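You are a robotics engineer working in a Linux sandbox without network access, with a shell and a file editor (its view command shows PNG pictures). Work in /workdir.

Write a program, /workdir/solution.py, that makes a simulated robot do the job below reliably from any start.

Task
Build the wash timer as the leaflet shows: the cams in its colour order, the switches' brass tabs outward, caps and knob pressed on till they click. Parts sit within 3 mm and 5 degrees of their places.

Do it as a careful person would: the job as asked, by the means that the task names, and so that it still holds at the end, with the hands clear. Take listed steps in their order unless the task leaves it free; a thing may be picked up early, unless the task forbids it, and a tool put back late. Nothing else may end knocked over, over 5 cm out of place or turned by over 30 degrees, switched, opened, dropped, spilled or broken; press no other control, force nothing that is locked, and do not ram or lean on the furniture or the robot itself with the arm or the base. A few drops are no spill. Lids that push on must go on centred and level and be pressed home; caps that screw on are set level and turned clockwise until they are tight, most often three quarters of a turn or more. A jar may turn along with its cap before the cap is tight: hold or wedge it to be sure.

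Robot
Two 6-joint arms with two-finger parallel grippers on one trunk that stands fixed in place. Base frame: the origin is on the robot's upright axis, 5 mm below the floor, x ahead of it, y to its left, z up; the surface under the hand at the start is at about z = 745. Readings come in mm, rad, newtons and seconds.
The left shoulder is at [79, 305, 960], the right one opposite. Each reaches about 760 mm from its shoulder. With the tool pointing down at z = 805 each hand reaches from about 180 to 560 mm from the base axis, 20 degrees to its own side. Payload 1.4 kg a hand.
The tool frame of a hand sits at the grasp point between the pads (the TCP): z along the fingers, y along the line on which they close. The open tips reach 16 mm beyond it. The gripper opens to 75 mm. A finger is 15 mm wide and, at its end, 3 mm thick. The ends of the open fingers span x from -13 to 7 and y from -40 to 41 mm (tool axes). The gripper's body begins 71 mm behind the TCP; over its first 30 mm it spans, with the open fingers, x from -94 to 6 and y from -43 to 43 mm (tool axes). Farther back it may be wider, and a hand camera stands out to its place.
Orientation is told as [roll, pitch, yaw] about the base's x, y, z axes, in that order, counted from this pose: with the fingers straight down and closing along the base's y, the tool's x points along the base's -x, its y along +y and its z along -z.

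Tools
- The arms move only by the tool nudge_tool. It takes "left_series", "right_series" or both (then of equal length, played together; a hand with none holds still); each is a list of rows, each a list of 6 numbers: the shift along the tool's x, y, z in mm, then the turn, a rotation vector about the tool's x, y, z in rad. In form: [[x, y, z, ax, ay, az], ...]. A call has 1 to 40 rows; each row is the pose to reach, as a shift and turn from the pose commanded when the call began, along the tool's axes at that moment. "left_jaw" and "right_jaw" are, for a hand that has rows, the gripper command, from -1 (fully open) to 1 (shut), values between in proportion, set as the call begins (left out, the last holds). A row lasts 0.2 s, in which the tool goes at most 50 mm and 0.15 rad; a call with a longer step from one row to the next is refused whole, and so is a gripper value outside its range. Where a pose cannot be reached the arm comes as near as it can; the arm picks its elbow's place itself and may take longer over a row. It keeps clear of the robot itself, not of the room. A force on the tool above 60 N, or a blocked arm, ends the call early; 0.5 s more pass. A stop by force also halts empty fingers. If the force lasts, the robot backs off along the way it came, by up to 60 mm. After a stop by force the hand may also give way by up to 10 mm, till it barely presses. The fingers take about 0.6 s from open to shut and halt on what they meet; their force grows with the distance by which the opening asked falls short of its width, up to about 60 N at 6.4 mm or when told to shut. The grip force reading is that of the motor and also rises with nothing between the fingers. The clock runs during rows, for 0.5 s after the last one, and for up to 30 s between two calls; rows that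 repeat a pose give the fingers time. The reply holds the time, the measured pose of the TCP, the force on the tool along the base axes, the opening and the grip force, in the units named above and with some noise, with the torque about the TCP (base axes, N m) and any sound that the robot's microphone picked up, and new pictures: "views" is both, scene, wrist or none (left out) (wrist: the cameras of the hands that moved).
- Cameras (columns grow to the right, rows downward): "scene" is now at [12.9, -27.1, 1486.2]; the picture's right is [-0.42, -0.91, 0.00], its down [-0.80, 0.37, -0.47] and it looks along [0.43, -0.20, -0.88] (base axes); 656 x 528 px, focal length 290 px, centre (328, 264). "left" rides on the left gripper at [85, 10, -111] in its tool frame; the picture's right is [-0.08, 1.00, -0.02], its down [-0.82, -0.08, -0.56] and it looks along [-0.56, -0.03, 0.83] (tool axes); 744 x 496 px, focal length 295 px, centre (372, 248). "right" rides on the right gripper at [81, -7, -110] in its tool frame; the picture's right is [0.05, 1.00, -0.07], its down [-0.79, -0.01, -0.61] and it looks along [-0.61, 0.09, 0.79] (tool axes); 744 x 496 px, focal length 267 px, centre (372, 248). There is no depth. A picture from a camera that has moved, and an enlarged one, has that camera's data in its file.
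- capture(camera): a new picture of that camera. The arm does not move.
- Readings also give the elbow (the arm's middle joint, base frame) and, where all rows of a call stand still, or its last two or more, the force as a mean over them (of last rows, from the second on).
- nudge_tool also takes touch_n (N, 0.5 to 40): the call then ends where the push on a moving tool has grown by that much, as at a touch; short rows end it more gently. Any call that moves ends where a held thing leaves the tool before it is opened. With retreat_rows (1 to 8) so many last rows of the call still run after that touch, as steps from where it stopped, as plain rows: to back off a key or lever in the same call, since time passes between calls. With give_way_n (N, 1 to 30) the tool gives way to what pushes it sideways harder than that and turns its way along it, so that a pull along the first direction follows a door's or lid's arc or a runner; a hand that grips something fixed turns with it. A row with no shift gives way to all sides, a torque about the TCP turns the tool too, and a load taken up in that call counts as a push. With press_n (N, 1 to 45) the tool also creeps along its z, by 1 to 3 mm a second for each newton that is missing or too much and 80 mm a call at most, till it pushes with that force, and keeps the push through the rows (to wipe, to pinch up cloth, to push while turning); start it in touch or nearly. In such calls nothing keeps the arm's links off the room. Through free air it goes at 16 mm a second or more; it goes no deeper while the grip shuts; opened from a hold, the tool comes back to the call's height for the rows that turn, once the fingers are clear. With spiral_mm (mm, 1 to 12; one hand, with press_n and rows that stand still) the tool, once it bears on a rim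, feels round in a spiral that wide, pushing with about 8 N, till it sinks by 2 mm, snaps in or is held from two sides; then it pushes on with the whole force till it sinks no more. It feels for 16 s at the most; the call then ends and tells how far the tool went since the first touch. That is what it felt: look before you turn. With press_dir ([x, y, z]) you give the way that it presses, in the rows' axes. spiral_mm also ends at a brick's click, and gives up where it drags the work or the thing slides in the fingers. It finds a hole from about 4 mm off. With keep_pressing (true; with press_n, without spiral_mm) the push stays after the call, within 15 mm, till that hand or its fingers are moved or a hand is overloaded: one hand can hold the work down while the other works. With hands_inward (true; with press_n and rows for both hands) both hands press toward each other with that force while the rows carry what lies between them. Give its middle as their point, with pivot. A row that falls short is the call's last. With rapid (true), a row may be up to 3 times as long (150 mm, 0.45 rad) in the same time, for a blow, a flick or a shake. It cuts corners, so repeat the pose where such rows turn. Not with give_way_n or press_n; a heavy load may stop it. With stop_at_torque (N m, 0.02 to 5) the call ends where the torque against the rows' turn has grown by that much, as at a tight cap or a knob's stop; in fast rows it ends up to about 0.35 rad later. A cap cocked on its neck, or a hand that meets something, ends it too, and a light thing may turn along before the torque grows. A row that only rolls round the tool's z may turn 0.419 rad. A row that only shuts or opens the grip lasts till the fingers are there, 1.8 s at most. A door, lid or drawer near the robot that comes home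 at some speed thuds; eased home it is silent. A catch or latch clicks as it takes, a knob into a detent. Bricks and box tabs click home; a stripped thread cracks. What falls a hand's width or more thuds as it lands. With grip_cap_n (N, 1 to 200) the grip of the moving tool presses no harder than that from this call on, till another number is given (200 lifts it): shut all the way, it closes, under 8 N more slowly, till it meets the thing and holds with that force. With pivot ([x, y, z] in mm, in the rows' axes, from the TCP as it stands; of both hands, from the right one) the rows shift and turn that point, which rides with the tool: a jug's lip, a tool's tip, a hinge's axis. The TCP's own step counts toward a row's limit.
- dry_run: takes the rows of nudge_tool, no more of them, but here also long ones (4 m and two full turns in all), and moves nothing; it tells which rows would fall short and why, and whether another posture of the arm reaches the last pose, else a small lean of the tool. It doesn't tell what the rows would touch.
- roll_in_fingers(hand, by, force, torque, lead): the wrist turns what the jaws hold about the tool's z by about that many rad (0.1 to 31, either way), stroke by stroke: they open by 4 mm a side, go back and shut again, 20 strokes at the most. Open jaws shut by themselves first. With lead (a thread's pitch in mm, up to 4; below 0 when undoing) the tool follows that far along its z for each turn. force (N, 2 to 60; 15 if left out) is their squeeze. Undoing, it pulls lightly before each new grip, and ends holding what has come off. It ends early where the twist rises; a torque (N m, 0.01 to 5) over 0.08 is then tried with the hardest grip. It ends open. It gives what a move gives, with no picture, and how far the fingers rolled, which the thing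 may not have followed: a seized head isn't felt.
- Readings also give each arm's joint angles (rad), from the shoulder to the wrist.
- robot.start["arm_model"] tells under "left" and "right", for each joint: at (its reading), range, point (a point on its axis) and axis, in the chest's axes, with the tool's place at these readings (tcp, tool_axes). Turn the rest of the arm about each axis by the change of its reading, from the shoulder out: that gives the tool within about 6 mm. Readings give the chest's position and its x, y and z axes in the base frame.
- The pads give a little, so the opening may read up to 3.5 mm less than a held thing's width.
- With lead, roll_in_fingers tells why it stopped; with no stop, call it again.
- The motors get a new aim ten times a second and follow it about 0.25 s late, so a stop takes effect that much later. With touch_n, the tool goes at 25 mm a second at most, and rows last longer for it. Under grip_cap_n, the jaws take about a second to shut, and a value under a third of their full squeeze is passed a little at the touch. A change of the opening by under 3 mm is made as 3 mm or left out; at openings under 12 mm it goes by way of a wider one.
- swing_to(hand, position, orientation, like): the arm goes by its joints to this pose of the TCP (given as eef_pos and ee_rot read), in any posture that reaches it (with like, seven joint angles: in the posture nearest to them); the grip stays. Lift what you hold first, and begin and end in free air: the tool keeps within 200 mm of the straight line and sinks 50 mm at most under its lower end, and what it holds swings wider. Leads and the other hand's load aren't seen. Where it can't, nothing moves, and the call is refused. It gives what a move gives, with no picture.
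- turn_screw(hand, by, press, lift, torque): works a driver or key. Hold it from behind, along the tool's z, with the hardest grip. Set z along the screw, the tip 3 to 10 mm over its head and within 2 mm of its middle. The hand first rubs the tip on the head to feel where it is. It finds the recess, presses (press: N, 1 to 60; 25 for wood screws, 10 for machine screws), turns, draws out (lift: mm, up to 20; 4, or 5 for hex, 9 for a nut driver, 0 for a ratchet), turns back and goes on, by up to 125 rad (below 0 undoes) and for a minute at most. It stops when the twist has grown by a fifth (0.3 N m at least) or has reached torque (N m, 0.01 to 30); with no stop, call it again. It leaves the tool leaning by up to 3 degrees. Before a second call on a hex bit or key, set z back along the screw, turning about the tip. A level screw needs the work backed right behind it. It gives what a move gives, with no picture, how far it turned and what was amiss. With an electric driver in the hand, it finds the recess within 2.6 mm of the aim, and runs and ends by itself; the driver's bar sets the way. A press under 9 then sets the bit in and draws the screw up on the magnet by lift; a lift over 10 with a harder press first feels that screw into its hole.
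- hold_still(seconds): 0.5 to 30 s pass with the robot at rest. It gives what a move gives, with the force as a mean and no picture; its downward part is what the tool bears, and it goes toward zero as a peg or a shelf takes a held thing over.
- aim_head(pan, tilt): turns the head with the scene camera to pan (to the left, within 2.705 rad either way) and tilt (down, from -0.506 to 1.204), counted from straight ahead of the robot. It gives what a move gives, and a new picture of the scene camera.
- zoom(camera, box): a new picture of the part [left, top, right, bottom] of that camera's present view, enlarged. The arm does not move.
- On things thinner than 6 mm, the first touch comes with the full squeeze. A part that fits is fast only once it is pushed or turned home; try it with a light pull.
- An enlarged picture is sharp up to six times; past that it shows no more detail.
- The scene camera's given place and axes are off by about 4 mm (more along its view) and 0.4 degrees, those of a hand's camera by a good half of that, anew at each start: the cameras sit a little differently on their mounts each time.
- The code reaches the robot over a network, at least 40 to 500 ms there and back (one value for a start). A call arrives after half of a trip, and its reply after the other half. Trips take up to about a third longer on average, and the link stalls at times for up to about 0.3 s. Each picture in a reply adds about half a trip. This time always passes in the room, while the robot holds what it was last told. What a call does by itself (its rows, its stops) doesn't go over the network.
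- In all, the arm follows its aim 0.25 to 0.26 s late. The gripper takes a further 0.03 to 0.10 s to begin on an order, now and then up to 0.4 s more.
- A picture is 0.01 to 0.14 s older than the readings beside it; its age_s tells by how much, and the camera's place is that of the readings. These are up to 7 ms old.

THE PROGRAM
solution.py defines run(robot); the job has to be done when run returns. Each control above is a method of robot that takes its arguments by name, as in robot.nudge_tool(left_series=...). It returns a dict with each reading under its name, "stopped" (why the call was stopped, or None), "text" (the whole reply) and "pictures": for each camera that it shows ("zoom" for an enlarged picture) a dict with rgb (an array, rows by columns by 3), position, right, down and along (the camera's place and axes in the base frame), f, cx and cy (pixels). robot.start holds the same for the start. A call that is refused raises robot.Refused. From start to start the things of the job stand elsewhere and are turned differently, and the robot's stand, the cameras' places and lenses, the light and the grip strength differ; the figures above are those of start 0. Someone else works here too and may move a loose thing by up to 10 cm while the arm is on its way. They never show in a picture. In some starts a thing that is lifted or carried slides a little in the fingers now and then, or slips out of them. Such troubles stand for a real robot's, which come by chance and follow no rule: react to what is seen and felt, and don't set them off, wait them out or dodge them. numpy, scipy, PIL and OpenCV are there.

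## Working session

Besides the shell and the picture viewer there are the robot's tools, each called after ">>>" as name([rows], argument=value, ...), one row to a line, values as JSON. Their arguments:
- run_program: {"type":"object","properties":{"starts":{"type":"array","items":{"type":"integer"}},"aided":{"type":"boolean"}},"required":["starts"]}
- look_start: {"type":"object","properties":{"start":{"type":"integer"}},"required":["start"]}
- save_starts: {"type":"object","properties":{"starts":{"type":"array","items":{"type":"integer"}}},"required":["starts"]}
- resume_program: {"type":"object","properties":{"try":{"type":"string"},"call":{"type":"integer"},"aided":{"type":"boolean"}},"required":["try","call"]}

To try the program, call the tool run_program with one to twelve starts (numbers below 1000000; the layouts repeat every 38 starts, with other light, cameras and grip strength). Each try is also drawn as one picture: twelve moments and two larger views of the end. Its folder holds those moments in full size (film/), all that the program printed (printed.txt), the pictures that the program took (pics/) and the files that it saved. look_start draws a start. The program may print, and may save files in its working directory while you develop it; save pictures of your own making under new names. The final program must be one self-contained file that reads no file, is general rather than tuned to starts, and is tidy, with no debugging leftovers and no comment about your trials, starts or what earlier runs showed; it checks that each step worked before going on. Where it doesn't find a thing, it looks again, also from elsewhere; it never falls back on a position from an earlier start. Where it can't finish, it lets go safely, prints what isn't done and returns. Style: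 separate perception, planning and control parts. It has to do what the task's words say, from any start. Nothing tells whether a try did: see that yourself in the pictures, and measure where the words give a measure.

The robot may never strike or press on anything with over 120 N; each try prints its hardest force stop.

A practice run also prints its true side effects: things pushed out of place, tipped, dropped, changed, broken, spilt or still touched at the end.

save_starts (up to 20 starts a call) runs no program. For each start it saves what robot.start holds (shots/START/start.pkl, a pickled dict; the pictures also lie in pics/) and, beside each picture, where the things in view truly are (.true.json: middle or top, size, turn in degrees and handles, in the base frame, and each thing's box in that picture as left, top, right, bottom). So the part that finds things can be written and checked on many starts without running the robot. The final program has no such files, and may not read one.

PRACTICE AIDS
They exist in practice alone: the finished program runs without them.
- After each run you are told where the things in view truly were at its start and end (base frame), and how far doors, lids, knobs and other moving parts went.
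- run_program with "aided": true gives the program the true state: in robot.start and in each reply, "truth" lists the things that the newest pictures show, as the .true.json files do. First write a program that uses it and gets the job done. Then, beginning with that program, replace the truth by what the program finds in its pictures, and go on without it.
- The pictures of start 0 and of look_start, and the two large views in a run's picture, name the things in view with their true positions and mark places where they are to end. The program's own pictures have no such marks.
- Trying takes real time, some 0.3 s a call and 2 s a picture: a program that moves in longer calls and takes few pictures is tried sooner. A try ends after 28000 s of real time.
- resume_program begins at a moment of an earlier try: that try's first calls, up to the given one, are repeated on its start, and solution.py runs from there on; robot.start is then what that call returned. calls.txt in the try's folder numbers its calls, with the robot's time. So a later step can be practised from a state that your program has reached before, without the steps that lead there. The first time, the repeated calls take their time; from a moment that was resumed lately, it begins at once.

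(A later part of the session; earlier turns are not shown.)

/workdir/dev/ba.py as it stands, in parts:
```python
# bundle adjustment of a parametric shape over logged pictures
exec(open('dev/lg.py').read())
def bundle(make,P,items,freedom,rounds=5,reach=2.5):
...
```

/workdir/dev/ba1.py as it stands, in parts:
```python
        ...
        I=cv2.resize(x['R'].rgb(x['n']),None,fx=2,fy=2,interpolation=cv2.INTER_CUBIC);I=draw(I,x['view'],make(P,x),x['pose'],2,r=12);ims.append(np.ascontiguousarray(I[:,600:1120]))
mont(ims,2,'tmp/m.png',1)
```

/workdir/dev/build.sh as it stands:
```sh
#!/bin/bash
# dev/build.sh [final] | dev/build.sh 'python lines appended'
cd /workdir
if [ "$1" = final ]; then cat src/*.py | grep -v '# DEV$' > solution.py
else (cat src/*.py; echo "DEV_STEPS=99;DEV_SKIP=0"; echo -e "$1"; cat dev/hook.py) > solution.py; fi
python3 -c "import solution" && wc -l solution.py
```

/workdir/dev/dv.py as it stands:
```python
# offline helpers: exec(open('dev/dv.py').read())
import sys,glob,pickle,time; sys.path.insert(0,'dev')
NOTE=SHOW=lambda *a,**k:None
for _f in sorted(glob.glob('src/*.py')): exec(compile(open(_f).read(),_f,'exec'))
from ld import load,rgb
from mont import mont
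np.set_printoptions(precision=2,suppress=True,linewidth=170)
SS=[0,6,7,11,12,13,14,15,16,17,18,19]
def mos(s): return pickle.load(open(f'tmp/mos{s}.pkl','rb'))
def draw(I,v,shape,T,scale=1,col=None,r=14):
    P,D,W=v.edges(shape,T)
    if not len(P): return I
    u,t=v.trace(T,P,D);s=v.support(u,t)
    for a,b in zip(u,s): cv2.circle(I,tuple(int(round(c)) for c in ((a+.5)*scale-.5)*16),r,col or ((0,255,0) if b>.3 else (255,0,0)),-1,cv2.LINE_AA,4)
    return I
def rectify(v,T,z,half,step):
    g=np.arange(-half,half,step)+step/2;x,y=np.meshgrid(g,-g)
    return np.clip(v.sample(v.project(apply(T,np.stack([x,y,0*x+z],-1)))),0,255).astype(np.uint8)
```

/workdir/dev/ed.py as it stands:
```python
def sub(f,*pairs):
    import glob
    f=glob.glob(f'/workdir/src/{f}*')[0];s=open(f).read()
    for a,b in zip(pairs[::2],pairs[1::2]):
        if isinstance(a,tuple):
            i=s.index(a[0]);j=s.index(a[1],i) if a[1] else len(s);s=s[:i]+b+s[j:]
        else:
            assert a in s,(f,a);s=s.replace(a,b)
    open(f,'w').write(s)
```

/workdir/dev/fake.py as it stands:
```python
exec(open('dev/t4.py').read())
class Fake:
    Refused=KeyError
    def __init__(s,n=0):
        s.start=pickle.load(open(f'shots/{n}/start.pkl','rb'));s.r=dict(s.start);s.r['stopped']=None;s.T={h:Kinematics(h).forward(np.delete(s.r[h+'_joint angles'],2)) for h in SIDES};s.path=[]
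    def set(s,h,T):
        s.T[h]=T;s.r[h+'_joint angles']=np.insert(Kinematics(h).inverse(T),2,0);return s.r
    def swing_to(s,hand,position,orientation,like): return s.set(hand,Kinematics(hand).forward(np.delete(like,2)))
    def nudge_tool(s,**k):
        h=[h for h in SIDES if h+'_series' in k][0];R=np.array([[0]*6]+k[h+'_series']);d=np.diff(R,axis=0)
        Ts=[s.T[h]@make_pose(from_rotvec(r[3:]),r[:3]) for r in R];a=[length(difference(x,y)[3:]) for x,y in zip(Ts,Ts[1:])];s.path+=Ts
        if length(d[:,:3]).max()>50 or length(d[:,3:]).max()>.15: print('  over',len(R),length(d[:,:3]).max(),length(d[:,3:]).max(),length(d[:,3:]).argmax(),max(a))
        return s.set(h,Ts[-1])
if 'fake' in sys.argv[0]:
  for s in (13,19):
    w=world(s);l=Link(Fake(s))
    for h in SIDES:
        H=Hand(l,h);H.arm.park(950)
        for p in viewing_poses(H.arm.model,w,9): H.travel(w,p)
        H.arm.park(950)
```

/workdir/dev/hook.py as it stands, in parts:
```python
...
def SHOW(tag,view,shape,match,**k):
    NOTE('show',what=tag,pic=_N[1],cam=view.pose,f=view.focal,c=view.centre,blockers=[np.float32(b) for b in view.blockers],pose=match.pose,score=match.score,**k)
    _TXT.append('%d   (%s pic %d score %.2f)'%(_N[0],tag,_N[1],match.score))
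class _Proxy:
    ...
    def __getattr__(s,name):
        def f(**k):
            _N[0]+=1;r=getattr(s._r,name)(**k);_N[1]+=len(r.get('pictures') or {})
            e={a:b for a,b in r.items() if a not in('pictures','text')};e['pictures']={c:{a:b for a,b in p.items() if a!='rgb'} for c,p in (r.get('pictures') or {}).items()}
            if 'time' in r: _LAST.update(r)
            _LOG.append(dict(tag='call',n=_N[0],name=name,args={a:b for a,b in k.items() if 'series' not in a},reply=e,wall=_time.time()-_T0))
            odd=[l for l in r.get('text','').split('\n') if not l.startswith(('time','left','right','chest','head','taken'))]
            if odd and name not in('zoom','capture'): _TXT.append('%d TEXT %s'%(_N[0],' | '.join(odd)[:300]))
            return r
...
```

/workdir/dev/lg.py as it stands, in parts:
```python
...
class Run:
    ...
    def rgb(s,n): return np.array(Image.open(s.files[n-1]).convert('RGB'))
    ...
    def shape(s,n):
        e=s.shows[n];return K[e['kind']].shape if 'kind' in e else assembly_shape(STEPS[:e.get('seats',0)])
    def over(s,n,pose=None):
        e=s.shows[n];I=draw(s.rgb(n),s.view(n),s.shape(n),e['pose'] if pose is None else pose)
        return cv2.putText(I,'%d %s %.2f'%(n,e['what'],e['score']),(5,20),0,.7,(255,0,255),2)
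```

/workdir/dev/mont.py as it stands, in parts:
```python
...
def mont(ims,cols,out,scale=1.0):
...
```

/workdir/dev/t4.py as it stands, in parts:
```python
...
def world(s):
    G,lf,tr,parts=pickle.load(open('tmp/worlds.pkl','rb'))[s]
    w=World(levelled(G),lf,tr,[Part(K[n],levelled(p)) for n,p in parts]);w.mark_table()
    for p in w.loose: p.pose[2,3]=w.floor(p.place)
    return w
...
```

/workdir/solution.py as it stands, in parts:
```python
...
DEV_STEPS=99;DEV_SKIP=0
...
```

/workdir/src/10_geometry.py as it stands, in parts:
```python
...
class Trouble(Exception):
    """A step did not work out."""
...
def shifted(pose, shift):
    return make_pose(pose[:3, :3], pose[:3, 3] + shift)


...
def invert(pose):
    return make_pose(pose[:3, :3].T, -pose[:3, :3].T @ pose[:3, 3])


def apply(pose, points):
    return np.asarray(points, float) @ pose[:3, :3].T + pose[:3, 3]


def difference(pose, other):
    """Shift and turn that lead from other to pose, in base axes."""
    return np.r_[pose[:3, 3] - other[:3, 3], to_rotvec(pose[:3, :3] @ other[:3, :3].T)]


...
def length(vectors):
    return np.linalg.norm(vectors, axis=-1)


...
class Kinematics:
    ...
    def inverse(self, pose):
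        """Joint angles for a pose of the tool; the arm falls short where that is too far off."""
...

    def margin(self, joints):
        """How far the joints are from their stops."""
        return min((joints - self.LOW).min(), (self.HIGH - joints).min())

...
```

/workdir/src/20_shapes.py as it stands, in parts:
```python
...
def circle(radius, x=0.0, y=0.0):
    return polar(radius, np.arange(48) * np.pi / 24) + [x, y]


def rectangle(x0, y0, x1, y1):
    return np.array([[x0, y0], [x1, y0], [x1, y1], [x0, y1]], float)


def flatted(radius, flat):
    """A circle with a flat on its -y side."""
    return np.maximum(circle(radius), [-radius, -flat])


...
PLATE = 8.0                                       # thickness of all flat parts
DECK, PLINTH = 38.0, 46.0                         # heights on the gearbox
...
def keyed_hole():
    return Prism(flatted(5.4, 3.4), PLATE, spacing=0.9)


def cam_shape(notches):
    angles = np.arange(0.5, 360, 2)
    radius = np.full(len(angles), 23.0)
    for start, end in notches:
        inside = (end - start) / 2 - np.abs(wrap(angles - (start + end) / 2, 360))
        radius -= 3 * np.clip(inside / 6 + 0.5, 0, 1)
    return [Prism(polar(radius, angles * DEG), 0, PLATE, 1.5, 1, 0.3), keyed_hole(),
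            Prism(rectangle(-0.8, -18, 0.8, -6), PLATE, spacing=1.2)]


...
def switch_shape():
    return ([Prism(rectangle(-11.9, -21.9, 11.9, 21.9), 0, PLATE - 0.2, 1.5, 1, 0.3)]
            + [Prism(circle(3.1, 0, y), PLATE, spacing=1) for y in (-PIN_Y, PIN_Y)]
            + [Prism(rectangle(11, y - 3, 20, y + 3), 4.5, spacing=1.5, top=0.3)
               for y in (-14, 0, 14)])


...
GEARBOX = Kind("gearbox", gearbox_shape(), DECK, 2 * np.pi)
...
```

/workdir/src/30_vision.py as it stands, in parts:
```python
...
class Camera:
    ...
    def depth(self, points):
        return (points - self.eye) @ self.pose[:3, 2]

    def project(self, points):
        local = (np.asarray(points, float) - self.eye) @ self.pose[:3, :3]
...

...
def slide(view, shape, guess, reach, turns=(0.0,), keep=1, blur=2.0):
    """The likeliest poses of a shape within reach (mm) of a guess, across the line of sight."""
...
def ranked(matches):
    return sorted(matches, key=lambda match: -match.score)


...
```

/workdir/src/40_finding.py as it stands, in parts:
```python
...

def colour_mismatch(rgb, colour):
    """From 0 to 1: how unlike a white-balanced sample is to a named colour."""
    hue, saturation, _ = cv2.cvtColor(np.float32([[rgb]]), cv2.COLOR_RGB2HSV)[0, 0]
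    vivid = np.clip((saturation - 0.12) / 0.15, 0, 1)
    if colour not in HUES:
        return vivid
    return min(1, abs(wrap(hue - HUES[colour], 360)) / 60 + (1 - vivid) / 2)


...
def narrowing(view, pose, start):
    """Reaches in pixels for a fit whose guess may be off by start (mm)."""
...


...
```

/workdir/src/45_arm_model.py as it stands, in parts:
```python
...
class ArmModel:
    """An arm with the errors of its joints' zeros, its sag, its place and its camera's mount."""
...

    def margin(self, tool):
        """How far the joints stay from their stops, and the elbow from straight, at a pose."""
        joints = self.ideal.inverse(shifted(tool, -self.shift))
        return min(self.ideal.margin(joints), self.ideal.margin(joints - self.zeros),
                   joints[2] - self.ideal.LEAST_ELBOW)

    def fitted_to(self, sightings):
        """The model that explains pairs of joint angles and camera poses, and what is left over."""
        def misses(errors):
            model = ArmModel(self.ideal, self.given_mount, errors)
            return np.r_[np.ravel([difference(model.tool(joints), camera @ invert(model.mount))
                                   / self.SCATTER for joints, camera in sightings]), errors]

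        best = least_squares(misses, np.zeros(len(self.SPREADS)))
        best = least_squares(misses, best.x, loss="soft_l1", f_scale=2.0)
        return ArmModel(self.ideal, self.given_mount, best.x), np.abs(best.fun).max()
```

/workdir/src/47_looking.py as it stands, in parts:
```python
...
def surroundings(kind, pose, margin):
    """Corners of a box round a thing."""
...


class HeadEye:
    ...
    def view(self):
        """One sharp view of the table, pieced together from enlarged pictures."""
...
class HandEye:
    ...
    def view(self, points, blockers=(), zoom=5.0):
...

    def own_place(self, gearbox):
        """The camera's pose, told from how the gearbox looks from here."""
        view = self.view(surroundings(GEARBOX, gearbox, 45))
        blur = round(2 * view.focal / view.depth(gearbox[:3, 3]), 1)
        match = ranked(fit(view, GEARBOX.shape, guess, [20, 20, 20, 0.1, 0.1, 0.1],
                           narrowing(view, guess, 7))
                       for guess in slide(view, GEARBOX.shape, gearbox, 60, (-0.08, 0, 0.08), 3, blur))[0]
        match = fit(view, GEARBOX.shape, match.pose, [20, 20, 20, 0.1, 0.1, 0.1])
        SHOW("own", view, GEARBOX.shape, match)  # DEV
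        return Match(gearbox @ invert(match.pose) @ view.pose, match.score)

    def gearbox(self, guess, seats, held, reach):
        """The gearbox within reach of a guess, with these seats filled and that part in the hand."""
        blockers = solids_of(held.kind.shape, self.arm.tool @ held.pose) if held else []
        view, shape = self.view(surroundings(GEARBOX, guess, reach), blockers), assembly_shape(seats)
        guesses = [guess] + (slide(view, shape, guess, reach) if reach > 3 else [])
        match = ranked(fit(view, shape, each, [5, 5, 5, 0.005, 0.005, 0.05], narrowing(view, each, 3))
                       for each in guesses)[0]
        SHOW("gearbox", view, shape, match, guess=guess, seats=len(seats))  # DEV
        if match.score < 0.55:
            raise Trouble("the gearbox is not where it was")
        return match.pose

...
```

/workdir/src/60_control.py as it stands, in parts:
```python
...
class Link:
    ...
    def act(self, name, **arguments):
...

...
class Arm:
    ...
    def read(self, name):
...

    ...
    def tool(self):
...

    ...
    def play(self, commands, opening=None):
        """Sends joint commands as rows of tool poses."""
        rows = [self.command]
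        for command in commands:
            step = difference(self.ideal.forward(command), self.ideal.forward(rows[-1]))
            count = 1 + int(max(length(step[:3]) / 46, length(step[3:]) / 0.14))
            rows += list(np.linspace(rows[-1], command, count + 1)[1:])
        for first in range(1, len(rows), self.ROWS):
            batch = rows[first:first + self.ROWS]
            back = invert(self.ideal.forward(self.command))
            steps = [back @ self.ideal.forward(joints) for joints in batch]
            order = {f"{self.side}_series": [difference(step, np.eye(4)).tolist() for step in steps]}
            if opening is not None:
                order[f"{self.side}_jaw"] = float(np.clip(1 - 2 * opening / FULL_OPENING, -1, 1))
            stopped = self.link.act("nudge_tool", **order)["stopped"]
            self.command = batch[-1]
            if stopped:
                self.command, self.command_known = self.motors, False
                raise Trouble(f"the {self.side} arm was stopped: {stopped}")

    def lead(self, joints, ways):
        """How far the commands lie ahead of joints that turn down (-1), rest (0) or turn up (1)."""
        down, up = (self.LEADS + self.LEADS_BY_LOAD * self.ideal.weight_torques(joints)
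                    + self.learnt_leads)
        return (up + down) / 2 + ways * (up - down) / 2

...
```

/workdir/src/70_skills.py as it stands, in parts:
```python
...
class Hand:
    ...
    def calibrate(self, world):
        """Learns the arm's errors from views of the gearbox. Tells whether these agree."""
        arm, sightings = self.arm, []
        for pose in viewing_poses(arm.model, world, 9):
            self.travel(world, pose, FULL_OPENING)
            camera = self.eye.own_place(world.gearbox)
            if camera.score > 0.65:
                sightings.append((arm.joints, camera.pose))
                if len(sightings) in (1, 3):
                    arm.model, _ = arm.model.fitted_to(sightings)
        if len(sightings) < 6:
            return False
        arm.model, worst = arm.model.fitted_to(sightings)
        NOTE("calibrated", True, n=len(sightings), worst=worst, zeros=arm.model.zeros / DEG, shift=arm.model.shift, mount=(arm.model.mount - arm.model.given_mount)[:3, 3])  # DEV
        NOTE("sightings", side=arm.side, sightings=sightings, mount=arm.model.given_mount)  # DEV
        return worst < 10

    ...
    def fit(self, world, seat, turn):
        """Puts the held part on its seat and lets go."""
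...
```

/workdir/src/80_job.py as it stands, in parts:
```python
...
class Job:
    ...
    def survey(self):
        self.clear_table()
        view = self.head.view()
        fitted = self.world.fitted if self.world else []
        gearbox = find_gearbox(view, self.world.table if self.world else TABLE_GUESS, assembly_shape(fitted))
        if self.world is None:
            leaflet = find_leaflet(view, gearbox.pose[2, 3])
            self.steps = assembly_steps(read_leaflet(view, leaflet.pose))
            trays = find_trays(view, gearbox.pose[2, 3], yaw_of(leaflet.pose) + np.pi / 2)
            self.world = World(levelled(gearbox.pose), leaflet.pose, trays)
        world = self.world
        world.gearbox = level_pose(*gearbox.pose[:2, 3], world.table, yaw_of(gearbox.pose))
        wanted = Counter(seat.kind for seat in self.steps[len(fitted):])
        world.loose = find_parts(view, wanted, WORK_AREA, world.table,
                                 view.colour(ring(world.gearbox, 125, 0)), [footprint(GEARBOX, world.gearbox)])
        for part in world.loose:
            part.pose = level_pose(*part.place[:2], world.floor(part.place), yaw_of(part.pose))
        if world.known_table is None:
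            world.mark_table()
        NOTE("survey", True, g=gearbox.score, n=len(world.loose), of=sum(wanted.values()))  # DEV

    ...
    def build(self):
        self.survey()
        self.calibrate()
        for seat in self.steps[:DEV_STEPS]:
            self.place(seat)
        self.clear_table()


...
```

```bash
cd /workdir && python3 - <<'EOF'
exec(open('dev/ed.py').read())
sub('20','rectangle(-11.9, -21.9, 11.9, 21.9), 0, PLATE - 0.2','rectangle(-11.7, -21.9, 11.7, 21.9), 0, PLATE - 0.1','circle(3.1, 0, y)','circle(3.25, 0, y)','flatted(5.4, 3.4)','flatted(5.36, 3.37)','rectangle(-0.8, -18, 0.8, -6), PLATE,','rectangle(-0.9, -18, 0.9, -6), PLATE + 0.1,')
sub('40','def colour_mismatch','''def track_gearbox(view, shape, guess, reach, freedom, turns=(0.0,)):
    """Fits the gearbox from several starts, since its many parallel edges are easily mistaken."""
    blur = round(max(2, reach / 30 * view.focal / view.depth(apply(guess, [0, 0, DECK]))))
    starts = [guess, *slide(view, shape, guess, reach, turns, len(turns), blur)]
    best = ranked(fit(view, shape, start, freedom, narrowing(view, start, error))
                  for start in starts for error in (2, 6))[0]
    for _ in range(2):
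        again, slid = (fit(view, shape, start, freedom, (6, 4, 3, 2, 2, 2))
                       for start in (best.pose, *slide(view, shape, best.pose, 4)))
        best = max((best, again, slid), key=lambda match: match.score + 0.02 * (match is again))
    return best


def colour_mismatch''')
sub('47',('        blur = round(2 * view.focal','        SHOW("own"'),'''        match = track_gearbox(view, GEARBOX.shape, gearbox, 60, [20, 20, 20, 0.1, 0.1, 0.1],
                              (-0.08, 0, 0.08))
''',('        guesses = [guess] + (slide','        SHOW("gearbox"'),'''        match = track_gearbox(view, shape, guess, reach, [5, 5, 5, 0.005, 0.005, 0.05])
''')
sub('45',('    def margin','    def fitted_to'),'''    def margin(self, tool):
        """As an angle: how far a pose is from a joint's stop, a straight elbow or the shoulder."""
        joints = self.ideal.inverse(shifted(tool, -self.shift))
        out = length((apply(tool, [[0, 0, 0], [95, 0, -117]]) - self.ideal.shoulder)[:, :2])
        return min(self.ideal.margin(joints), self.ideal.margin(joints - self.zeros),
                   joints[2] - self.ideal.LEAST_ELBOW, (out.min() - 110) / 300)
''',('        """The model that explains',None),'''        """The model that explains pairs of joint angles and camera poses, and each pair's miss."""
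        def misses(errors):
            model = ArmModel(self.ideal, self.given_mount, errors)
            return np.r_[np.ravel([difference(model.tool(joints), camera @ invert(model.mount))
                                   / self.SCATTER for joints, camera in sightings]), errors]

        best = least_squares(misses, np.zeros(len(self.SPREADS)))
        best = least_squares(misses, best.x, loss="cauchy", f_scale=2.5)
        left = np.abs(best.fun[:6 * len(sightings)]).reshape(-1, 6).max(1)
        return ArmModel(self.ideal, self.given_mount, best.x), left
''')
sub('60',('            stopped = self.link.act','    def lead'),'''            reply = self.link.act("nudge_tool", **order)
            self.command = batch[-1]
            amiss = reply["stopped"] or "".join(reply[key] for key in reply if "out of reach" in key)
            if amiss:
                self.command, self.command_known = self.motors, False
                raise Trouble(f"the {self.side} arm stopped short: {amiss}")

''','/ 46, length(step[3:]) / 0.14','/ 45, length(step[3:]) / 0.137')
sub('70','arm.model, worst = arm','arm.model, misses = arm','worst=worst','worst=misses','return worst < 10','return (misses < 5).sum() >= 6')
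sub('80','''            trays = find_trays''','''            self.steps = [seat for k, seat in enumerate(self.steps) if k in DEV_STEPS] + [seat for k, seat in enumerate(self.steps) if k not in DEV_STEPS]  # DEV
            trays = find_trays''','''        for seat in self.steps[:DEV_STEPS]:
''','''        for seat in list(self.steps):
            if len(self.world.fitted) >= len(DEV_STEPS): break  # DEV
''')
s=open('dev/build.sh').read().replace('DEV_STEPS=99','DEV_STEPS=range(20)');open('dev/build.sh','w').write(s)
s=open('dev/hook.py').read().replace("if not l.startswith(('time','left','right','chest','head','taken'))]","if not l.startswith(('time','left','right','chest','head','taken')) or 'hand' in l.split(':')[0]]");open('dev/hook.py','w').write(s)
EOF
dev/build.sh 'DEV_STEPS=range(13,20)'; python3 dev/fake.py; python3 dev/t4.py 12 13 19
```

```text
1872 solution.py
12 8 rat:L10 swi:R10L10 red:L42L10 swi:R10L10 whi:L26L10 swi:R10L10 blu:L10 swi:R10L10 yel:L10L10 swi:R10L10 gre:L26L10 swi:L10L10 ora:L10 pil:L18 pil:L18 bri:R10L10 cap:L10 cap:L18 dia:XXX kno:R10L10
13 6 rat:L10R10 swi:R10R10 red:L0R10 swi:R10R10 whi:R10 swi:R10 blu:R0 swi:R10R10 yel:R0 swi:XXX gre:L10R10 swi:XXX ora:L10R10 pil:R0 pil:R10 bri:R0 cap:R10 cap:R10 dia:L10R10 kno:R10
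19 4 rat:R18 swi:R10 red:L10R10 swi:R10 whi:L10R10 swi:R10 blu:R10 swi:R10 yel:R10 swi:R0 gre:L26R10 swi:XXX ora:R32R10 pil:R10 pil:R10 bri:R26R10 cap:R10 cap:R10 dia:R10 kno:R10
```

>>> run_program(starts=[12,13,19])

```text
start 12: the program ran to its end; ended at 417 s after 239 calls; force stops 0; side effects: timer cap is still touched; picture: runs/011_start12/film.png
truly, at the start (base frame, mm): timer gearbox middle [479.0, 179.0, 801.0], turned 133.0 degrees; ratchet wheel middle [528.0, 328.0, 747.0], turned -94.0 degrees; red cam middle [683.0, 476.0, 747.0], turned 124.0 degrees; switch block middle [380.0, -51.0, 747.0], turned -82.0 degrees; white cam middle [634.0, 391.0, 747.0], turned 177.0 degrees; switch block middle [376.0, -129.0, 747.0], turned -44.0 degrees; blue cam middle [400.0, 438.0, 743.0], turned -11.0 degrees; switch block middle [370.0, -219.0, 747.0], turned 76.0 degrees; yellow cam middle [462.0, 374.0, 747.0], turned -69.0 degrees; switch block middle [458.0, -98.0, 747.0], turned 120.0 degrees; switch block middle [423.0, -169.0, 747.0], turned -60.0 degrees; orange cam middle [514.0, 465.0, 747.0], turned 99.0 degrees; switch block middle [493.0, -164.0, 747.0], turned 157.0 degrees; pillar middle [484.0, -46.0, 772.0], turned -133.0 degrees; pillar middle [459.0, -24.0, 772.0], turned 100.0 degrees; bridge plate middle [548.0, -156.0, 747.0], turned 82.0 degrees
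truly, at the end (base frame, mm): timer gearbox middle [479.0, 179.0, 801.0], turned 133.0 degrees; ratchet wheel middle [528.0, 328.0, 747.0], turned -94.0 degrees; red cam middle [683.0, 476.0, 747.0], turned 124.0 degrees; switch block middle [382.0, -52.0, 747.0], turned -82.0 degrees; white cam middle [634.0, 391.0, 747.0], turned 177.0 degrees; switch block middle [378.0, -130.0, 747.0], turned -44.0 degrees; blue cam middle [400.0, 438.0, 743.0], turned -11.0 degrees; switch block middle [372.0, -219.0, 747.0], turned 76.0 degrees; yellow cam middle [462.0, 374.0, 747.0], turned -69.0 degrees; switch block middle [461.0, -99.0, 747.0], turned 120.0 degrees; green cam middle [620.0, 458.0, 747.0], turned -86.0 degrees; switch block middle [426.0, -170.0, 747.0], turned -59.0 degrees; orange cam middle [514.0, 465.0, 747.0], turned 99.0 degrees; switch block middle [496.0, -165.0, 747.0], turned 157.0 degrees; pillar middle [539.0, 114.0, 806.0], turned -105.0 degrees; pillar middle [419.0, 243.0, 806.0], turned -69.0 degrees
162 trouble what=the left arm stopped short: row 3 (row 3: the arm would meet the robot's body; short by 7.0 m
186 trouble what=the left arm stopped short: row 2 (row 2: the arm would meet the robot's body; short by 3.0 m
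210 trouble what=the left arm stopped short: row 2 (row 2: the arm would meet the robot's body; short by 5.0 m
239 trouble what=the gearbox is not where it was
Traceback (most recent call last):
  File "solution.py", line 1868, in run
    try: _run(_Proxy(robot))
         ~~~~^^^^^^^^^^^^^^^
  File "solution.py", line 1834, in run
    Job(robot).build()
    ~~~~~~~~~~~~~~~~^^
  File "solution.py", line 1829, in build
    self.place(seat)
    ~~~~~~~~~~^^^^^^
  File "solution.py", line 1811, in place
    hand.fit(world, seat, move.turn)
    ~~~~~~~~^^^^^^^^^^^^^^^^^^^^^^^^
  File "solution.py", line 1708, in fit
    gearbox = self.eye.gearbox(gearbox, world.fitted, held, 15)
  File "solution.py", line 1017, in gearbox
    raise Trouble("the gearbox is not where it was")
<run_path>.Trouble: the gearbox is not where it was

calls [239, 126] wall 465 cpu 46 sim 416.5

start 13: the program ran to its end; ended at 588 s after 310 calls; force stops 0; side effects: none; picture: runs/011_start13/film.png
truly, at the start (base frame, mm): timer gearbox middle [377.0, -135.0, 795.0], turned 175.0 degrees; ratchet wheel middle [414.0, 159.0, 741.0], turned 52.0 degrees; red cam middle [554.0, 112.0, 741.0], turned 35.0 degrees; switch block middle [508.0, -535.0, 741.0], turned 177.0 degrees; white cam middle [365.0, 52.0, 741.0], turned 114.0 degrees; switch block middle [400.0, -385.0, 741.0], turned -19.0 degrees; blue cam middle [313.0, 86.0, 737.0], turned -91.0 degrees; switch block middle [302.0, -449.0, 737.0], turned -78.0 degrees; yellow cam middle [449.0, 58.0, 741.0], turned -23.0 degrees; switch block middle [458.0, -376.0, 741.0], turned 93.0 degrees; green cam middle [487.0, 302.0, 737.0], turned 61.0 degrees; switch block middle [374.0, -521.0, 741.0], turned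 -17.0 degrees; orange cam middle [566.0, 218.0, 741.0], turned -136.0 degrees; switch block middle [293.0, -529.0, 737.0], turned -33.0 degrees; pillar middle [514.0, -371.0, 766.0], turned 78.0 degrees; pillar middle [477.0, -314.0, 766.0], turned 3.0 degrees
truly, at the end (base frame, mm): timer gearbox middle [377.0, -135.0, 795.0], turned 175.0 degrees; ratchet wheel middle [414.0, 159.0, 741.0], turned 52.0 degrees; red cam middle [554.0, 112.0, 741.0], turned 35.0 degrees; switch block middle [508.0, -535.0, 741.0], turned 177.0 degrees; white cam middle [365.0, 52.0, 741.0], turned 114.0 degrees; switch block middle [400.0, -385.0, 741.0], turned -19.0 degrees; blue cam middle [313.0, 86.0, 737.0], turned -91.0 degrees; switch block middle [302.0, -449.0, 737.0], turned -78.0 degrees; yellow cam middle [449.0, 58.0, 741.0], turned -23.0 degrees; switch block middle [458.0, -376.0, 741.0], turned 93.0 degrees; green cam middle [487.0, 302.0, 737.0], turned 61.0 degrees; switch block middle [374.0, -521.0, 741.0], turned -17.0 degrees; orange cam middle [566.0, 218.0, 741.0], turned -136.0 degrees; switch block middle [293.0, -529.0, 737.0], turned -33.0 degrees; pillar middle [290.0, -127.0, 800.0], turned 27.0 degrees; pillar middle [465.0, -144.0, 800.0], turned -31.0 degrees
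calls [310, 140] wall 747 cpu 41 sim 587.8

start 19: the program ran to its end; ended at 220 s after 113 calls; force stops 0; side effects: the hand isn't clear of timer pillar; picture: runs/011_start19/film.png
truly, at the start (base frame, mm): timer gearbox middle [424.0, -240.0, 807.0], turned 14.0 degrees; ratchet wheel middle [516.0, 22.0, 753.0], turned 76.0 degrees; red cam middle [506.0, 95.0, 753.0], turned -68.0 degrees; switch block middle [228.0, -622.0, 749.0], turned -145.0 degrees; white cam middle [524.0, 177.0, 749.0], turned -117.0 degrees; switch block middle [339.0, -544.0, 753.0], turned -103.0 degrees; blue cam middle [348.0, 122.0, 749.0], turned -173.0 degrees; switch block middle [309.0, -628.0, 753.0], turned -175.0 degrees; yellow cam middle [435.0, -51.0, 753.0], turned 68.0 degrees; switch block middle [234.0, -522.0, 749.0], turned -42.0 degrees; green cam middle [598.0, 61.0, 753.0], turned 154.0 degrees; switch block middle [408.0, -503.0, 753.0], turned -118.0 degrees; orange cam middle [592.0, -10.0, 753.0], turned 109.0 degrees; switch block middle [396.0, -610.0, 753.0], turned -55.0 degrees; pillar middle [453.0, -437.0, 778.0], turned 158.0 degrees; pillar middle [419.0, -429.0, 778.0], turned 39.0 degrees
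truly, at the end (base frame, mm): timer gearbox middle [424.0, -240.0, 807.0], turned 14.0 degrees; ratchet wheel middle [516.0, 22.0, 753.0], turned 76.0 degrees; red cam middle [506.0, 95.0, 753.0], turned -68.0 degrees; white cam middle [524.0, 177.0, 749.0], turned -117.0 degrees; switch block middle [339.0, -544.0, 753.0], turned -103.0 degrees; blue cam middle [348.0, 122.0, 749.0], turned -173.0 degrees; yellow cam middle [435.0, -51.0, 753.0], turned 68.0 degrees; switch block middle [234.0, -522.0, 749.0], turned -42.0 degrees; green cam middle [598.0, 61.0, 753.0], turned 154.0 degrees; orange cam middle [592.0, -10.0, 753.0], turned 109.0 degrees; switch block middle [396.0, -610.0, 753.0], turned -55.0 degrees; pillar middle [510.0, -219.0, 812.0], turned 172.0 degrees; pillar middle [339.0, -261.0, 812.0], turned 99.0 degrees; bridge plate middle [530.0, -539.0, 753.0], turned 88.0 degrees; programme dial middle [492.0, -78.0, 753.0], turned 73.0 degrees; switch tray middle [425.0, -541.0, 755.0], turned -96.0 degrees
Traceback (most recent call last):
  File "solution.py", line 1868, in run
    try: _run(_Proxy(robot))
         ~~~~^^^^^^^^^^^^^^^
  File "solution.py", line 1834, in run
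    Job(robot).build()
    ~~~~~~~~~~~~~~~~^^
  File "solution.py", line 1829, in build
    self.place(seat)
    ~~~~~~~~~~^^^^^^
  File "solution.py", line 1803, in place
    raise Trouble(f"the {seat.kind.name} is out of reach")
<run_path>.Trouble: the bridge is out of reach

calls [113, 60] wall 265 cpu 25 sim 218.9
```

```bash
cd /workdir && grep -v "own pic\|gearbox pic\|seen2\|down miss\| aim \|lying pic" runs/011_start13/notes.txt | cut -c1-150
```

```text
19 survey g=0.90 n=20 of=20
37 calibrated n=9 worst=[2.39 5.57 1.99 6.36 1.83 1.27 10.3 3.18 3.04] zeros=[0.42 0.06 0.24 0.46 1.50 -0.47] shift=[1.60 -3.59 5.88] mount=[0.70 3.21
40 unmoved score=0.92 d=[0.15 -0.05 0.14 -0.00 -0.01 -0.00]
58 calibrated n=9 worst=[1.18 3.04 1.82 2.17 2.13 0.72 4.64 3.02 1.19] zeros=[-0.13 -0.21 -3.26 1.82 0.71 -2.63] shift=[2.49 1.36 3.13] mount=[-0.17 1
61 unmoved score=0.92 d=[0.15 -0.05 0.14 -0.00 -0.01 -0.00]
61 move kind=pillar side=right tilt=10.00 cost=0.02 stop=False
63 seen d=[-3.79 0.84 -1.31 -0.23 0.03 -0.51]
69   (held pic 38 score 0.91)
69 taken w=14.60 d=[-0.04 0.17 0.89 -0.10 0.10 0.11]
71   (held pic 39 score 1.00)
72 gearbox d=[-0.23 0.80 0.34 0.12 0.08 0.10]
85 tap depth=6 at=[1.08 -0.45 -4.86 1.09 -1.08 0.23]
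86   (held pic 47 score 0.94)
87 tapped kind=pillar at=[0.59 0.31 -5.16 1.09 -1.14 0.12]
88 lowered at=[-3.19 -2.67 0.96 -0.54 0.70 -0.10]
92   (seated pic 50 score 0.99)
92 seated score=0.99 at=[0.20 0.06 -0.01 0.07 -0.02 0.44]
92 move kind=pillar side=right tilt=10.00 cost=0.02 stop=False
94 seen d=[-1.72 0.75 -0.51 -0.16 -0.08 -1.09]
101   (held pic 53 score 0.98)
101 taken w=14.80 d=[-2.38 0.28 -0.55 -0.21 -0.19 0.24]
103   (held pic 54 score 0.99)
104 gearbox d=[0.17 -2.18 -1.27 0.01 0.00 -0.09]
113 tap depth=6 at=[-0.04 -1.48 -5.34 -0.08 -0.88 0.07]
114   (held pic 60 score 0.99)
115 tapped kind=pillar at=[0.39 0.43 -5.83 0.22 -1.21 0.24]
116 lowered at=[-0.23 -0.50 0.46 0.32 0.33 -0.02]
120   (seated pic 63 score 0.99)
120 seated score=0.99 at=[0.21 0.04 -0.14 0.04 0.10 0.34]
120 move kind=bridge side=right tilt=0.00 cost=0.47 stop=False
122 seen d=[-2.97 1.38 -3.35 0.60 -0.14 0.12]
129   (held pic 66 score 0.82)
129 taken w=33.60 d=[1.27 0.05 1.92 0.76 -0.37 -0.01]
131   (held pic 67 score 0.83)
132 gearbox d=[0.65 1.76 0.88 -0.03 0.03 0.42]
145 tap depth=6 at=[0.82 1.70 -5.75 0.99 -0.91 -0.15]
146   (held pic 75 score 0.82)
147 tapped kind=bridge at=[1.51 0.98 -6.81 1.00 -0.94 -0.11]
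148 lowered at=[-0.30 -1.09 0.18 -0.59 0.02 0.17]
152   (seated pic 78 score 0.77)
152 seated score=0.77 at=[-0.28 0.10 -2.45 0.26 1.01 0.04]
152 move kind=cap side=right tilt=10.00 cost=0.02 stop=False
154 seen d=[-4.41 1.28 -1.57 -0.10 0.09 -0.52]
160   (held pic 81 score 1.00)
160 taken w=14.80 d=[-0.96 0.08 -0.09 0.23 -0.11 -0.35]
162   (held pic 82 score 0.86)
163 gearbox d=[0.84 0.29 0.37 0.09 -0.28 -0.29]
170 tap depth=6 at=[-0.61 -0.15 -4.44 0.88 -1.18 -0.14]
171   (held pic 87 score 0.83)
172 tapped kind=cap at=[0.34 0.20 -5.26 0.90 -1.09 -0.20]
173 press f=6 at=[-0.54 0.72 1.84] lean=1.01 F=[2.30 2.30 7.80] clicks=0
174 press f=12 at=[0.00 1.17 1.38] lean=1.17 F=[-1.30 0.00 12.6] clicks=0
175 press f=18 at=[0.27 1.38 0.95] lean=1.19 F=[1.60 1.50 18.4] clicks=0
176 press f=26 at=[3.66 3.39 -2.80] lean=2.15 F=[1.60 1.50 24.1] clicks=0
177 TEXT heard: snap
177 press f=34 at=[4.20 3.84 -5.02] lean=2.47 F=[2.10 1.80 29.9] clicks=0
178 press f=42 at=[4.53 4.12 -5.95] lean=2.57 F=[1.60 3.10 36.5] clicks=0
179 lowered at=[0.16 -0.95 1.35 0.79 -1.05 -0.05]
183   (seated pic 90 score 0.91)
183 seated score=0.91 at=[0.14 -0.26 0.98 0.15 -0.08 0.06]
183 move kind=cap side=right tilt=10.00 cost=0.02 stop=False
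185 seen d=[4.42 -3.49 0.66 -0.21 -0.03 -0.66]
193   (held pic 93 score 0.89)
193 taken w=14.80 d=[0.77 0.04 0.10 0.24 0.73 -0.43]
195   (held pic 94 score 0.93)
196 gearbox d=[-1.65 -1.99 -0.46 -0.11 0.05 -0.18]
201 tap depth=6 at=[-0.77 0.43 -5.71 0.32 -0.42 0.42]
202   (held pic 98 score 0.93)
203 tapped kind=cap at=[0.50 0.07 -7.13 0.39 -0.71 0.83]
204 press f=6 at=[1.08 -0.32 -0.21] lean=0.96 F=[-1.30 0.80 8.50] clicks=0
205 press f=12 at=[1.64 -0.05 -1.26] lean=1.15 F=[2.30 1.20 15.3] clicks=0
206 press f=18 at=[3.06 0.16 -2.54] lean=1.49 F=[-0.40 -0.10 18.8] clicks=0
207 press f=26 at=[4.98 2.17 -7.40] lean=2.21 F=[1.00 0.20 25.9] clicks=0
208 TEXT heard: snap
208 press f=34 at=[5.24 2.29 -11.0] lean=2.54 F=[2.10 1.50 33.2] clicks=0
209 press f=42 at=[6.16 3.16 -13.1] lean=2.90 F=[1.10 1.50 39.5] clicks=0
210 lowered at=[0.06 -0.17 -1.04 0.47 -0.84 0.75]
214   (seated pic 101 score 0.92)
214 seated score=0.92 at=[-0.05 -0.21 0.49 0.07 0.01 0.92]
214 move kind=dial side=left tilt=0.00 cost=2.10 stop=True
217 seen d=[-1.66 2.23 -2.27 0.55 0.30 -0.33]
223   (held pic 104 score 0.96)
223 taken w=53.20 d=[-0.51 0.29 -1.66 -0.15 0.50 0.01]
225   (held pic 105 score 0.99)
226 set d=[0.87 -0.07 -0.11 -0.16 -0.01 0.05]
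228 move kind=dial side=right tilt=0.00 cost=0.04 stop=False
232 seen d=[5.38 8.19 2.80 0.73 -0.17 0.36]
239   (held pic 108 score 1.00)
239 taken w=55.00 d=[-0.98 0.12 -0.10 0.00 -0.04 -0.43]
241   (held pic 109 score 0.98)
242 gearbox d=[0.12 2.13 0.72 -0.07 -0.04 0.22]
253 tap depth=6 at=[-0.71 0.23 -6.13 0.65 -1.26 -0.12]
254   (held pic 116 score 0.94)
255 tapped kind=dial at=[0.30 0.17 -6.09 0.80 -1.35 -0.02]
256 lowered at=[0.33 -0.10 0.29 -0.15 -0.41 0.06]
260   (seated pic 119 score 0.99)
260 seated score=0.99 at=[0.02 0.19 -0.19 -0.34 -0.12 1.10]
260 move kind=knob side=right tilt=10.00 cost=0.02 stop=False
262 seen d=[-4.40 0.72 3.56 -0.15 0.13 -0.02]
268   (held pic 122 score 0.77)
268 taken w=29.00 d=[-0.37 -0.04 0.51 -0.10 0.13 0.04]
270   (held pic 123 score 0.79)
271 gearbox d=[1.19 -0.67 0.43 0.02 -0.09 -0.16]
284 tap depth=6 at=[-4.68 -2.44 2.58 -0.81 0.62 0.13]
285 tap depth=10 at=[-4.44 -1.92 2.37 -0.35 0.31 0.12]
286   (held pic 131 score 0.77)
287 tapped kind=knob at=[-3.88 -2.06 2.83 -0.31 -0.08 0.25]
296 tap depth=6 at=[1.02 -1.75 -5.47 0.06 -1.98 -0.35]
297   (held pic 137 score 0.78)
298 tapped kind=knob at=[1.15 -1.39 -6.00 0.04 -2.05 -0.28]
299 TEXT heard: snap
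299 press f=6 at=[1.26 -2.13 2.53] lean=1.96 F=[-0.90 -0.40 8.00] clicks=0
300 press f=12 at=[0.51 -1.35 1.83] lean=1.93 F=[2.80 1.80 15.1] clicks=0
301 press f=18 at=[2.05 -0.43 0.30] lean=2.29 F=[1.30 1.10 19.6] clicks=0
302 press f=26 at=[3.68 0.99 -3.11] lean=2.84 F=[2.00 2.10 25.9] clicks=0
303 press f=34 at=[4.87 1.70 -5.80] lean=3.33 F=[3.60 1.90 33.1] clicks=0
304 press f=42 at=[4.86 2.14 -6.14] lean=3.39 F=[0.40 0.30 39.1] clicks=0
305 lowered at=[0.75 -1.64 3.42 0.05 -2.07 -0.27]
309   (seated pic 140 score 0.82)
309 seated score=0.82 at=[0.46 -0.78 2.27 0.42 0.28 -0.51]
```

View /workdir/runs/011_start13/film.png

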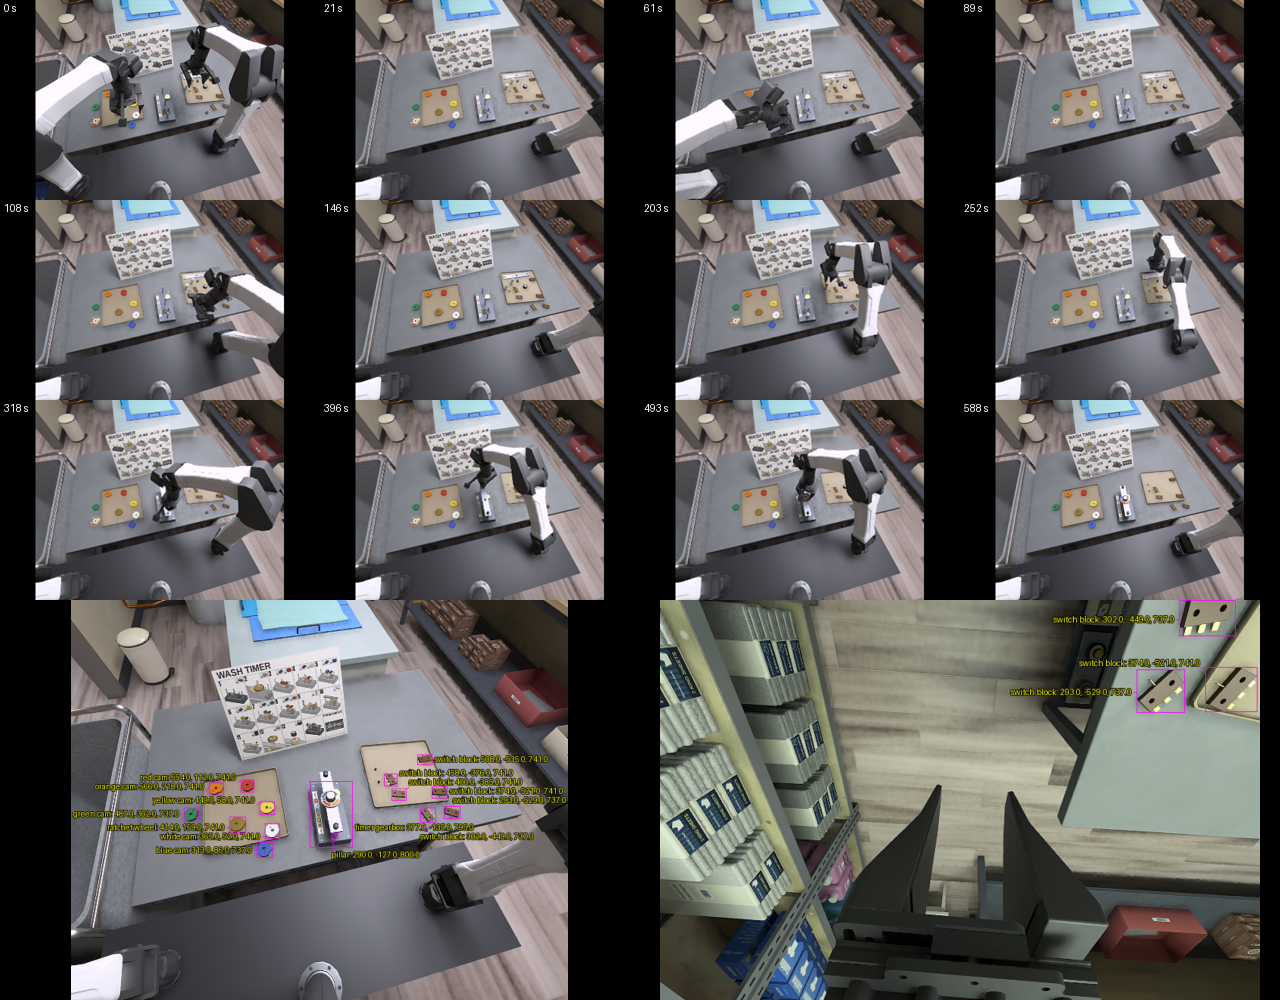

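```bash
cd /workdir && cat > dev/cr.py <<'EOF'
exec(open('dev/lg.py').read())
# cr.py cols run:start pics : crops round the fitted part
ims=[]
for a in sys.argv[2:]:
    if ':' in a: R=Run(a);continue
    n=int(a);e=R.shows[n];v=R.view(n);u=v.project(surroundings(K[e['kind']],e['pose'],3));c=(u.min(0)+u.max(0))/2;h=(u.max(0)-u.min(0)).max()/2;s=190/h
    I=cv2.resize(R.rgb(n),None,fx=s,fy=s,interpolation=cv2.INTER_CUBIC);I=(255*(I/255)**.6).astype(np.uint8);I=draw(I,v,R.shape(n),e['pose'],s,r=14)
    ims.append(cv2.putText(cv2.getRectSubPix(I,(380,380),tuple(c*s)),'%d %s %.2f'%(n,e['what'],e['score']),(5,20),0,.6,(255,0,255),2))
mont(ims,int(sys.argv[1]),'tmp/m.png',1)
EOF
python3 dev/cr.py 4 011:13 80 81 87 90 121 122 137 140; grep -v "own pic\|gearbox pic\|seen2\|down miss\| aim \|lying pic\|d pic" runs/011_start12/notes.txt | cut -c1-150 | tail -n +6;  grep  "move\|seated s" runs/011_start19/notes.txt
```

```text
61 move kind=pillar side=left tilt=0.00 cost=0.05 stop=False
63 seen d=[-2.22 -0.26 1.28 0.06 0.05 0.34]
70 taken w=14.80 d=[0.95 -0.23 -0.07 0.16 0.31 -0.07]
73 gearbox d=[-0.82 1.41 0.21 0.00 0.15 0.19]
82 tap depth=6 at=[-1.16 1.55 -4.86 1.08 -0.90 -0.26]
84 tapped kind=pillar at=[0.60 0.27 -5.49 1.07 -1.02 0.45]
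85 lowered at=[-1.05 -1.15 0.45 -0.31 0.36 0.00]
89 seated score=0.95 at=[-0.44 -0.18 -0.27 0.17 -0.08 1.41]
89 move kind=pillar side=left tilt=18.00 cost=1.12 stop=False
91 seen d=[-3.72 -0.36 1.36 -0.39 0.21 0.25]
98 taken w=14.80 d=[-0.73 -0.47 -1.76 0.28 -0.04 -0.70]
101 gearbox d=[-0.80 -0.34 -1.04 -0.17 -0.36 -0.43]
108 tap depth=6 at=[0.68 0.79 -5.76 0.28 -0.29 -0.06]
110 tapped kind=pillar at=[0.39 0.45 -6.26 0.28 -0.40 -0.20]
111 lowered at=[-0.93 0.11 0.12 -0.07 0.17 0.09]
115 seated score=0.97 at=[0.16 0.03 -0.99 0.16 0.04 0.16]
115 move kind=bridge side=right tilt=10.00 cost=2.06 stop=True
118 seen d=[-4.68 0.26 -5.85 0.34 -0.36 -0.14]
124 taken w=33.50 d=[0.86 -0.19 1.67 0.44 0.38 -0.35]
127 set d=[0.25 2.36 -1.81 0.19 -0.11 -0.03]
129 move kind=bridge side=left tilt=10.00 cost=0.02 stop=False
132 seen d=[2.90 -5.82 -2.31 -0.89 0.14 0.15]
138 taken w=33.50 d=[-0.08 -0.24 0.11 -0.38 0.24 -0.07]
141 gearbox d=[0.81 -2.16 -0.60 -0.14 -0.08 0.01]
148 tap depth=6 at=[-1.54 -1.06 -8.90 0.17 -0.31 0.14]
150 tapped kind=bridge at=[-1.21 -0.02 -9.69 0.02 -0.57 -0.01]
151 lowered at=[-2.52 -0.34 -1.94 0.39 0.23 -0.00]
155 seated score=0.87 at=[-0.23 -0.22 -1.59 -0.12 0.32 0.10]
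155 move kind=cap side=left tilt=10.00 cost=0.02 stop=False
157 seen d=[-1.82 -3.29 4.60 -0.35 0.20 1.11]
162 TEXT left hand out of reach, approached as far as the arm can: row 3 (row 3: the arm would meet the robot's body; short by 7.0 mm and 0.0 rad)
162 trouble what=the left arm stopped short: row 3 (row 3: the arm would meet the robot's body; short by 7.0 mm and 0.0 rad)
179 survey g=0.28 n=16 of=17
179 move kind=cap side=left tilt=10.00 cost=0.02 stop=False
181 seen d=[-3.12 -3.97 5.66 -0.33 0.14 0.46]
186 TEXT left hand out of reach, approached as far as the arm can: row 2 (row 2: the arm would meet the robot's body; short by 3.0 mm and 0.0 rad)
186 trouble what=the left arm stopped short: row 2 (row 2: the arm would meet the robot's body; short by 3.0 mm and 0.0 rad)
203 survey g=0.30 n=16 of=17
203 move kind=cap side=left tilt=10.00 cost=0.02 stop=False
205 seen d=[-2.91 -2.15 4.26 -0.23 0.30 1.09]
210 TEXT left hand out of reach, approached as far as the arm can: row 2 (row 2: the arm would meet the robot's body; short by 5.0 mm and 0.0 rad)
210 trouble what=the left arm stopped short: row 2 (row 2: the arm would meet the robot's body; short by 5.0 mm and 0.0 rad)
227 survey g=0.28 n=16 of=17
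227 move kind=cap side=left tilt=10.00 cost=0.02 stop=False
229 seen d=[-0.41 -3.03 3.11 -0.39 0.17 1.50]
236 taken w=14.80 d=[0.18 -0.15 0.32 0.13 0.30 0.06]
239 trouble what=the gearbox is not where it was
40 unmoved score=0.94 d=[-0.01 0.04 0.07 0.00 -0.00 0.00]
61 unmoved score=0.94 d=[-0.01 0.04 0.06 0.00 -0.00 0.00]
61 move kind=pillar side=right tilt=10.00 cost=0.14 stop=False
86 seated score=0.96 at=[0.22 0.09 -0.46 -0.01 0.19 -1.58]
86 move kind=pillar side=right tilt=10.00 cost=0.02 stop=False
113 seated score=0.93 at=[0.21 -0.41 0.23 -0.19 0.05 1.62]
113 move kind=bridge side=left tilt=0.00 cost=inf stop=False
```

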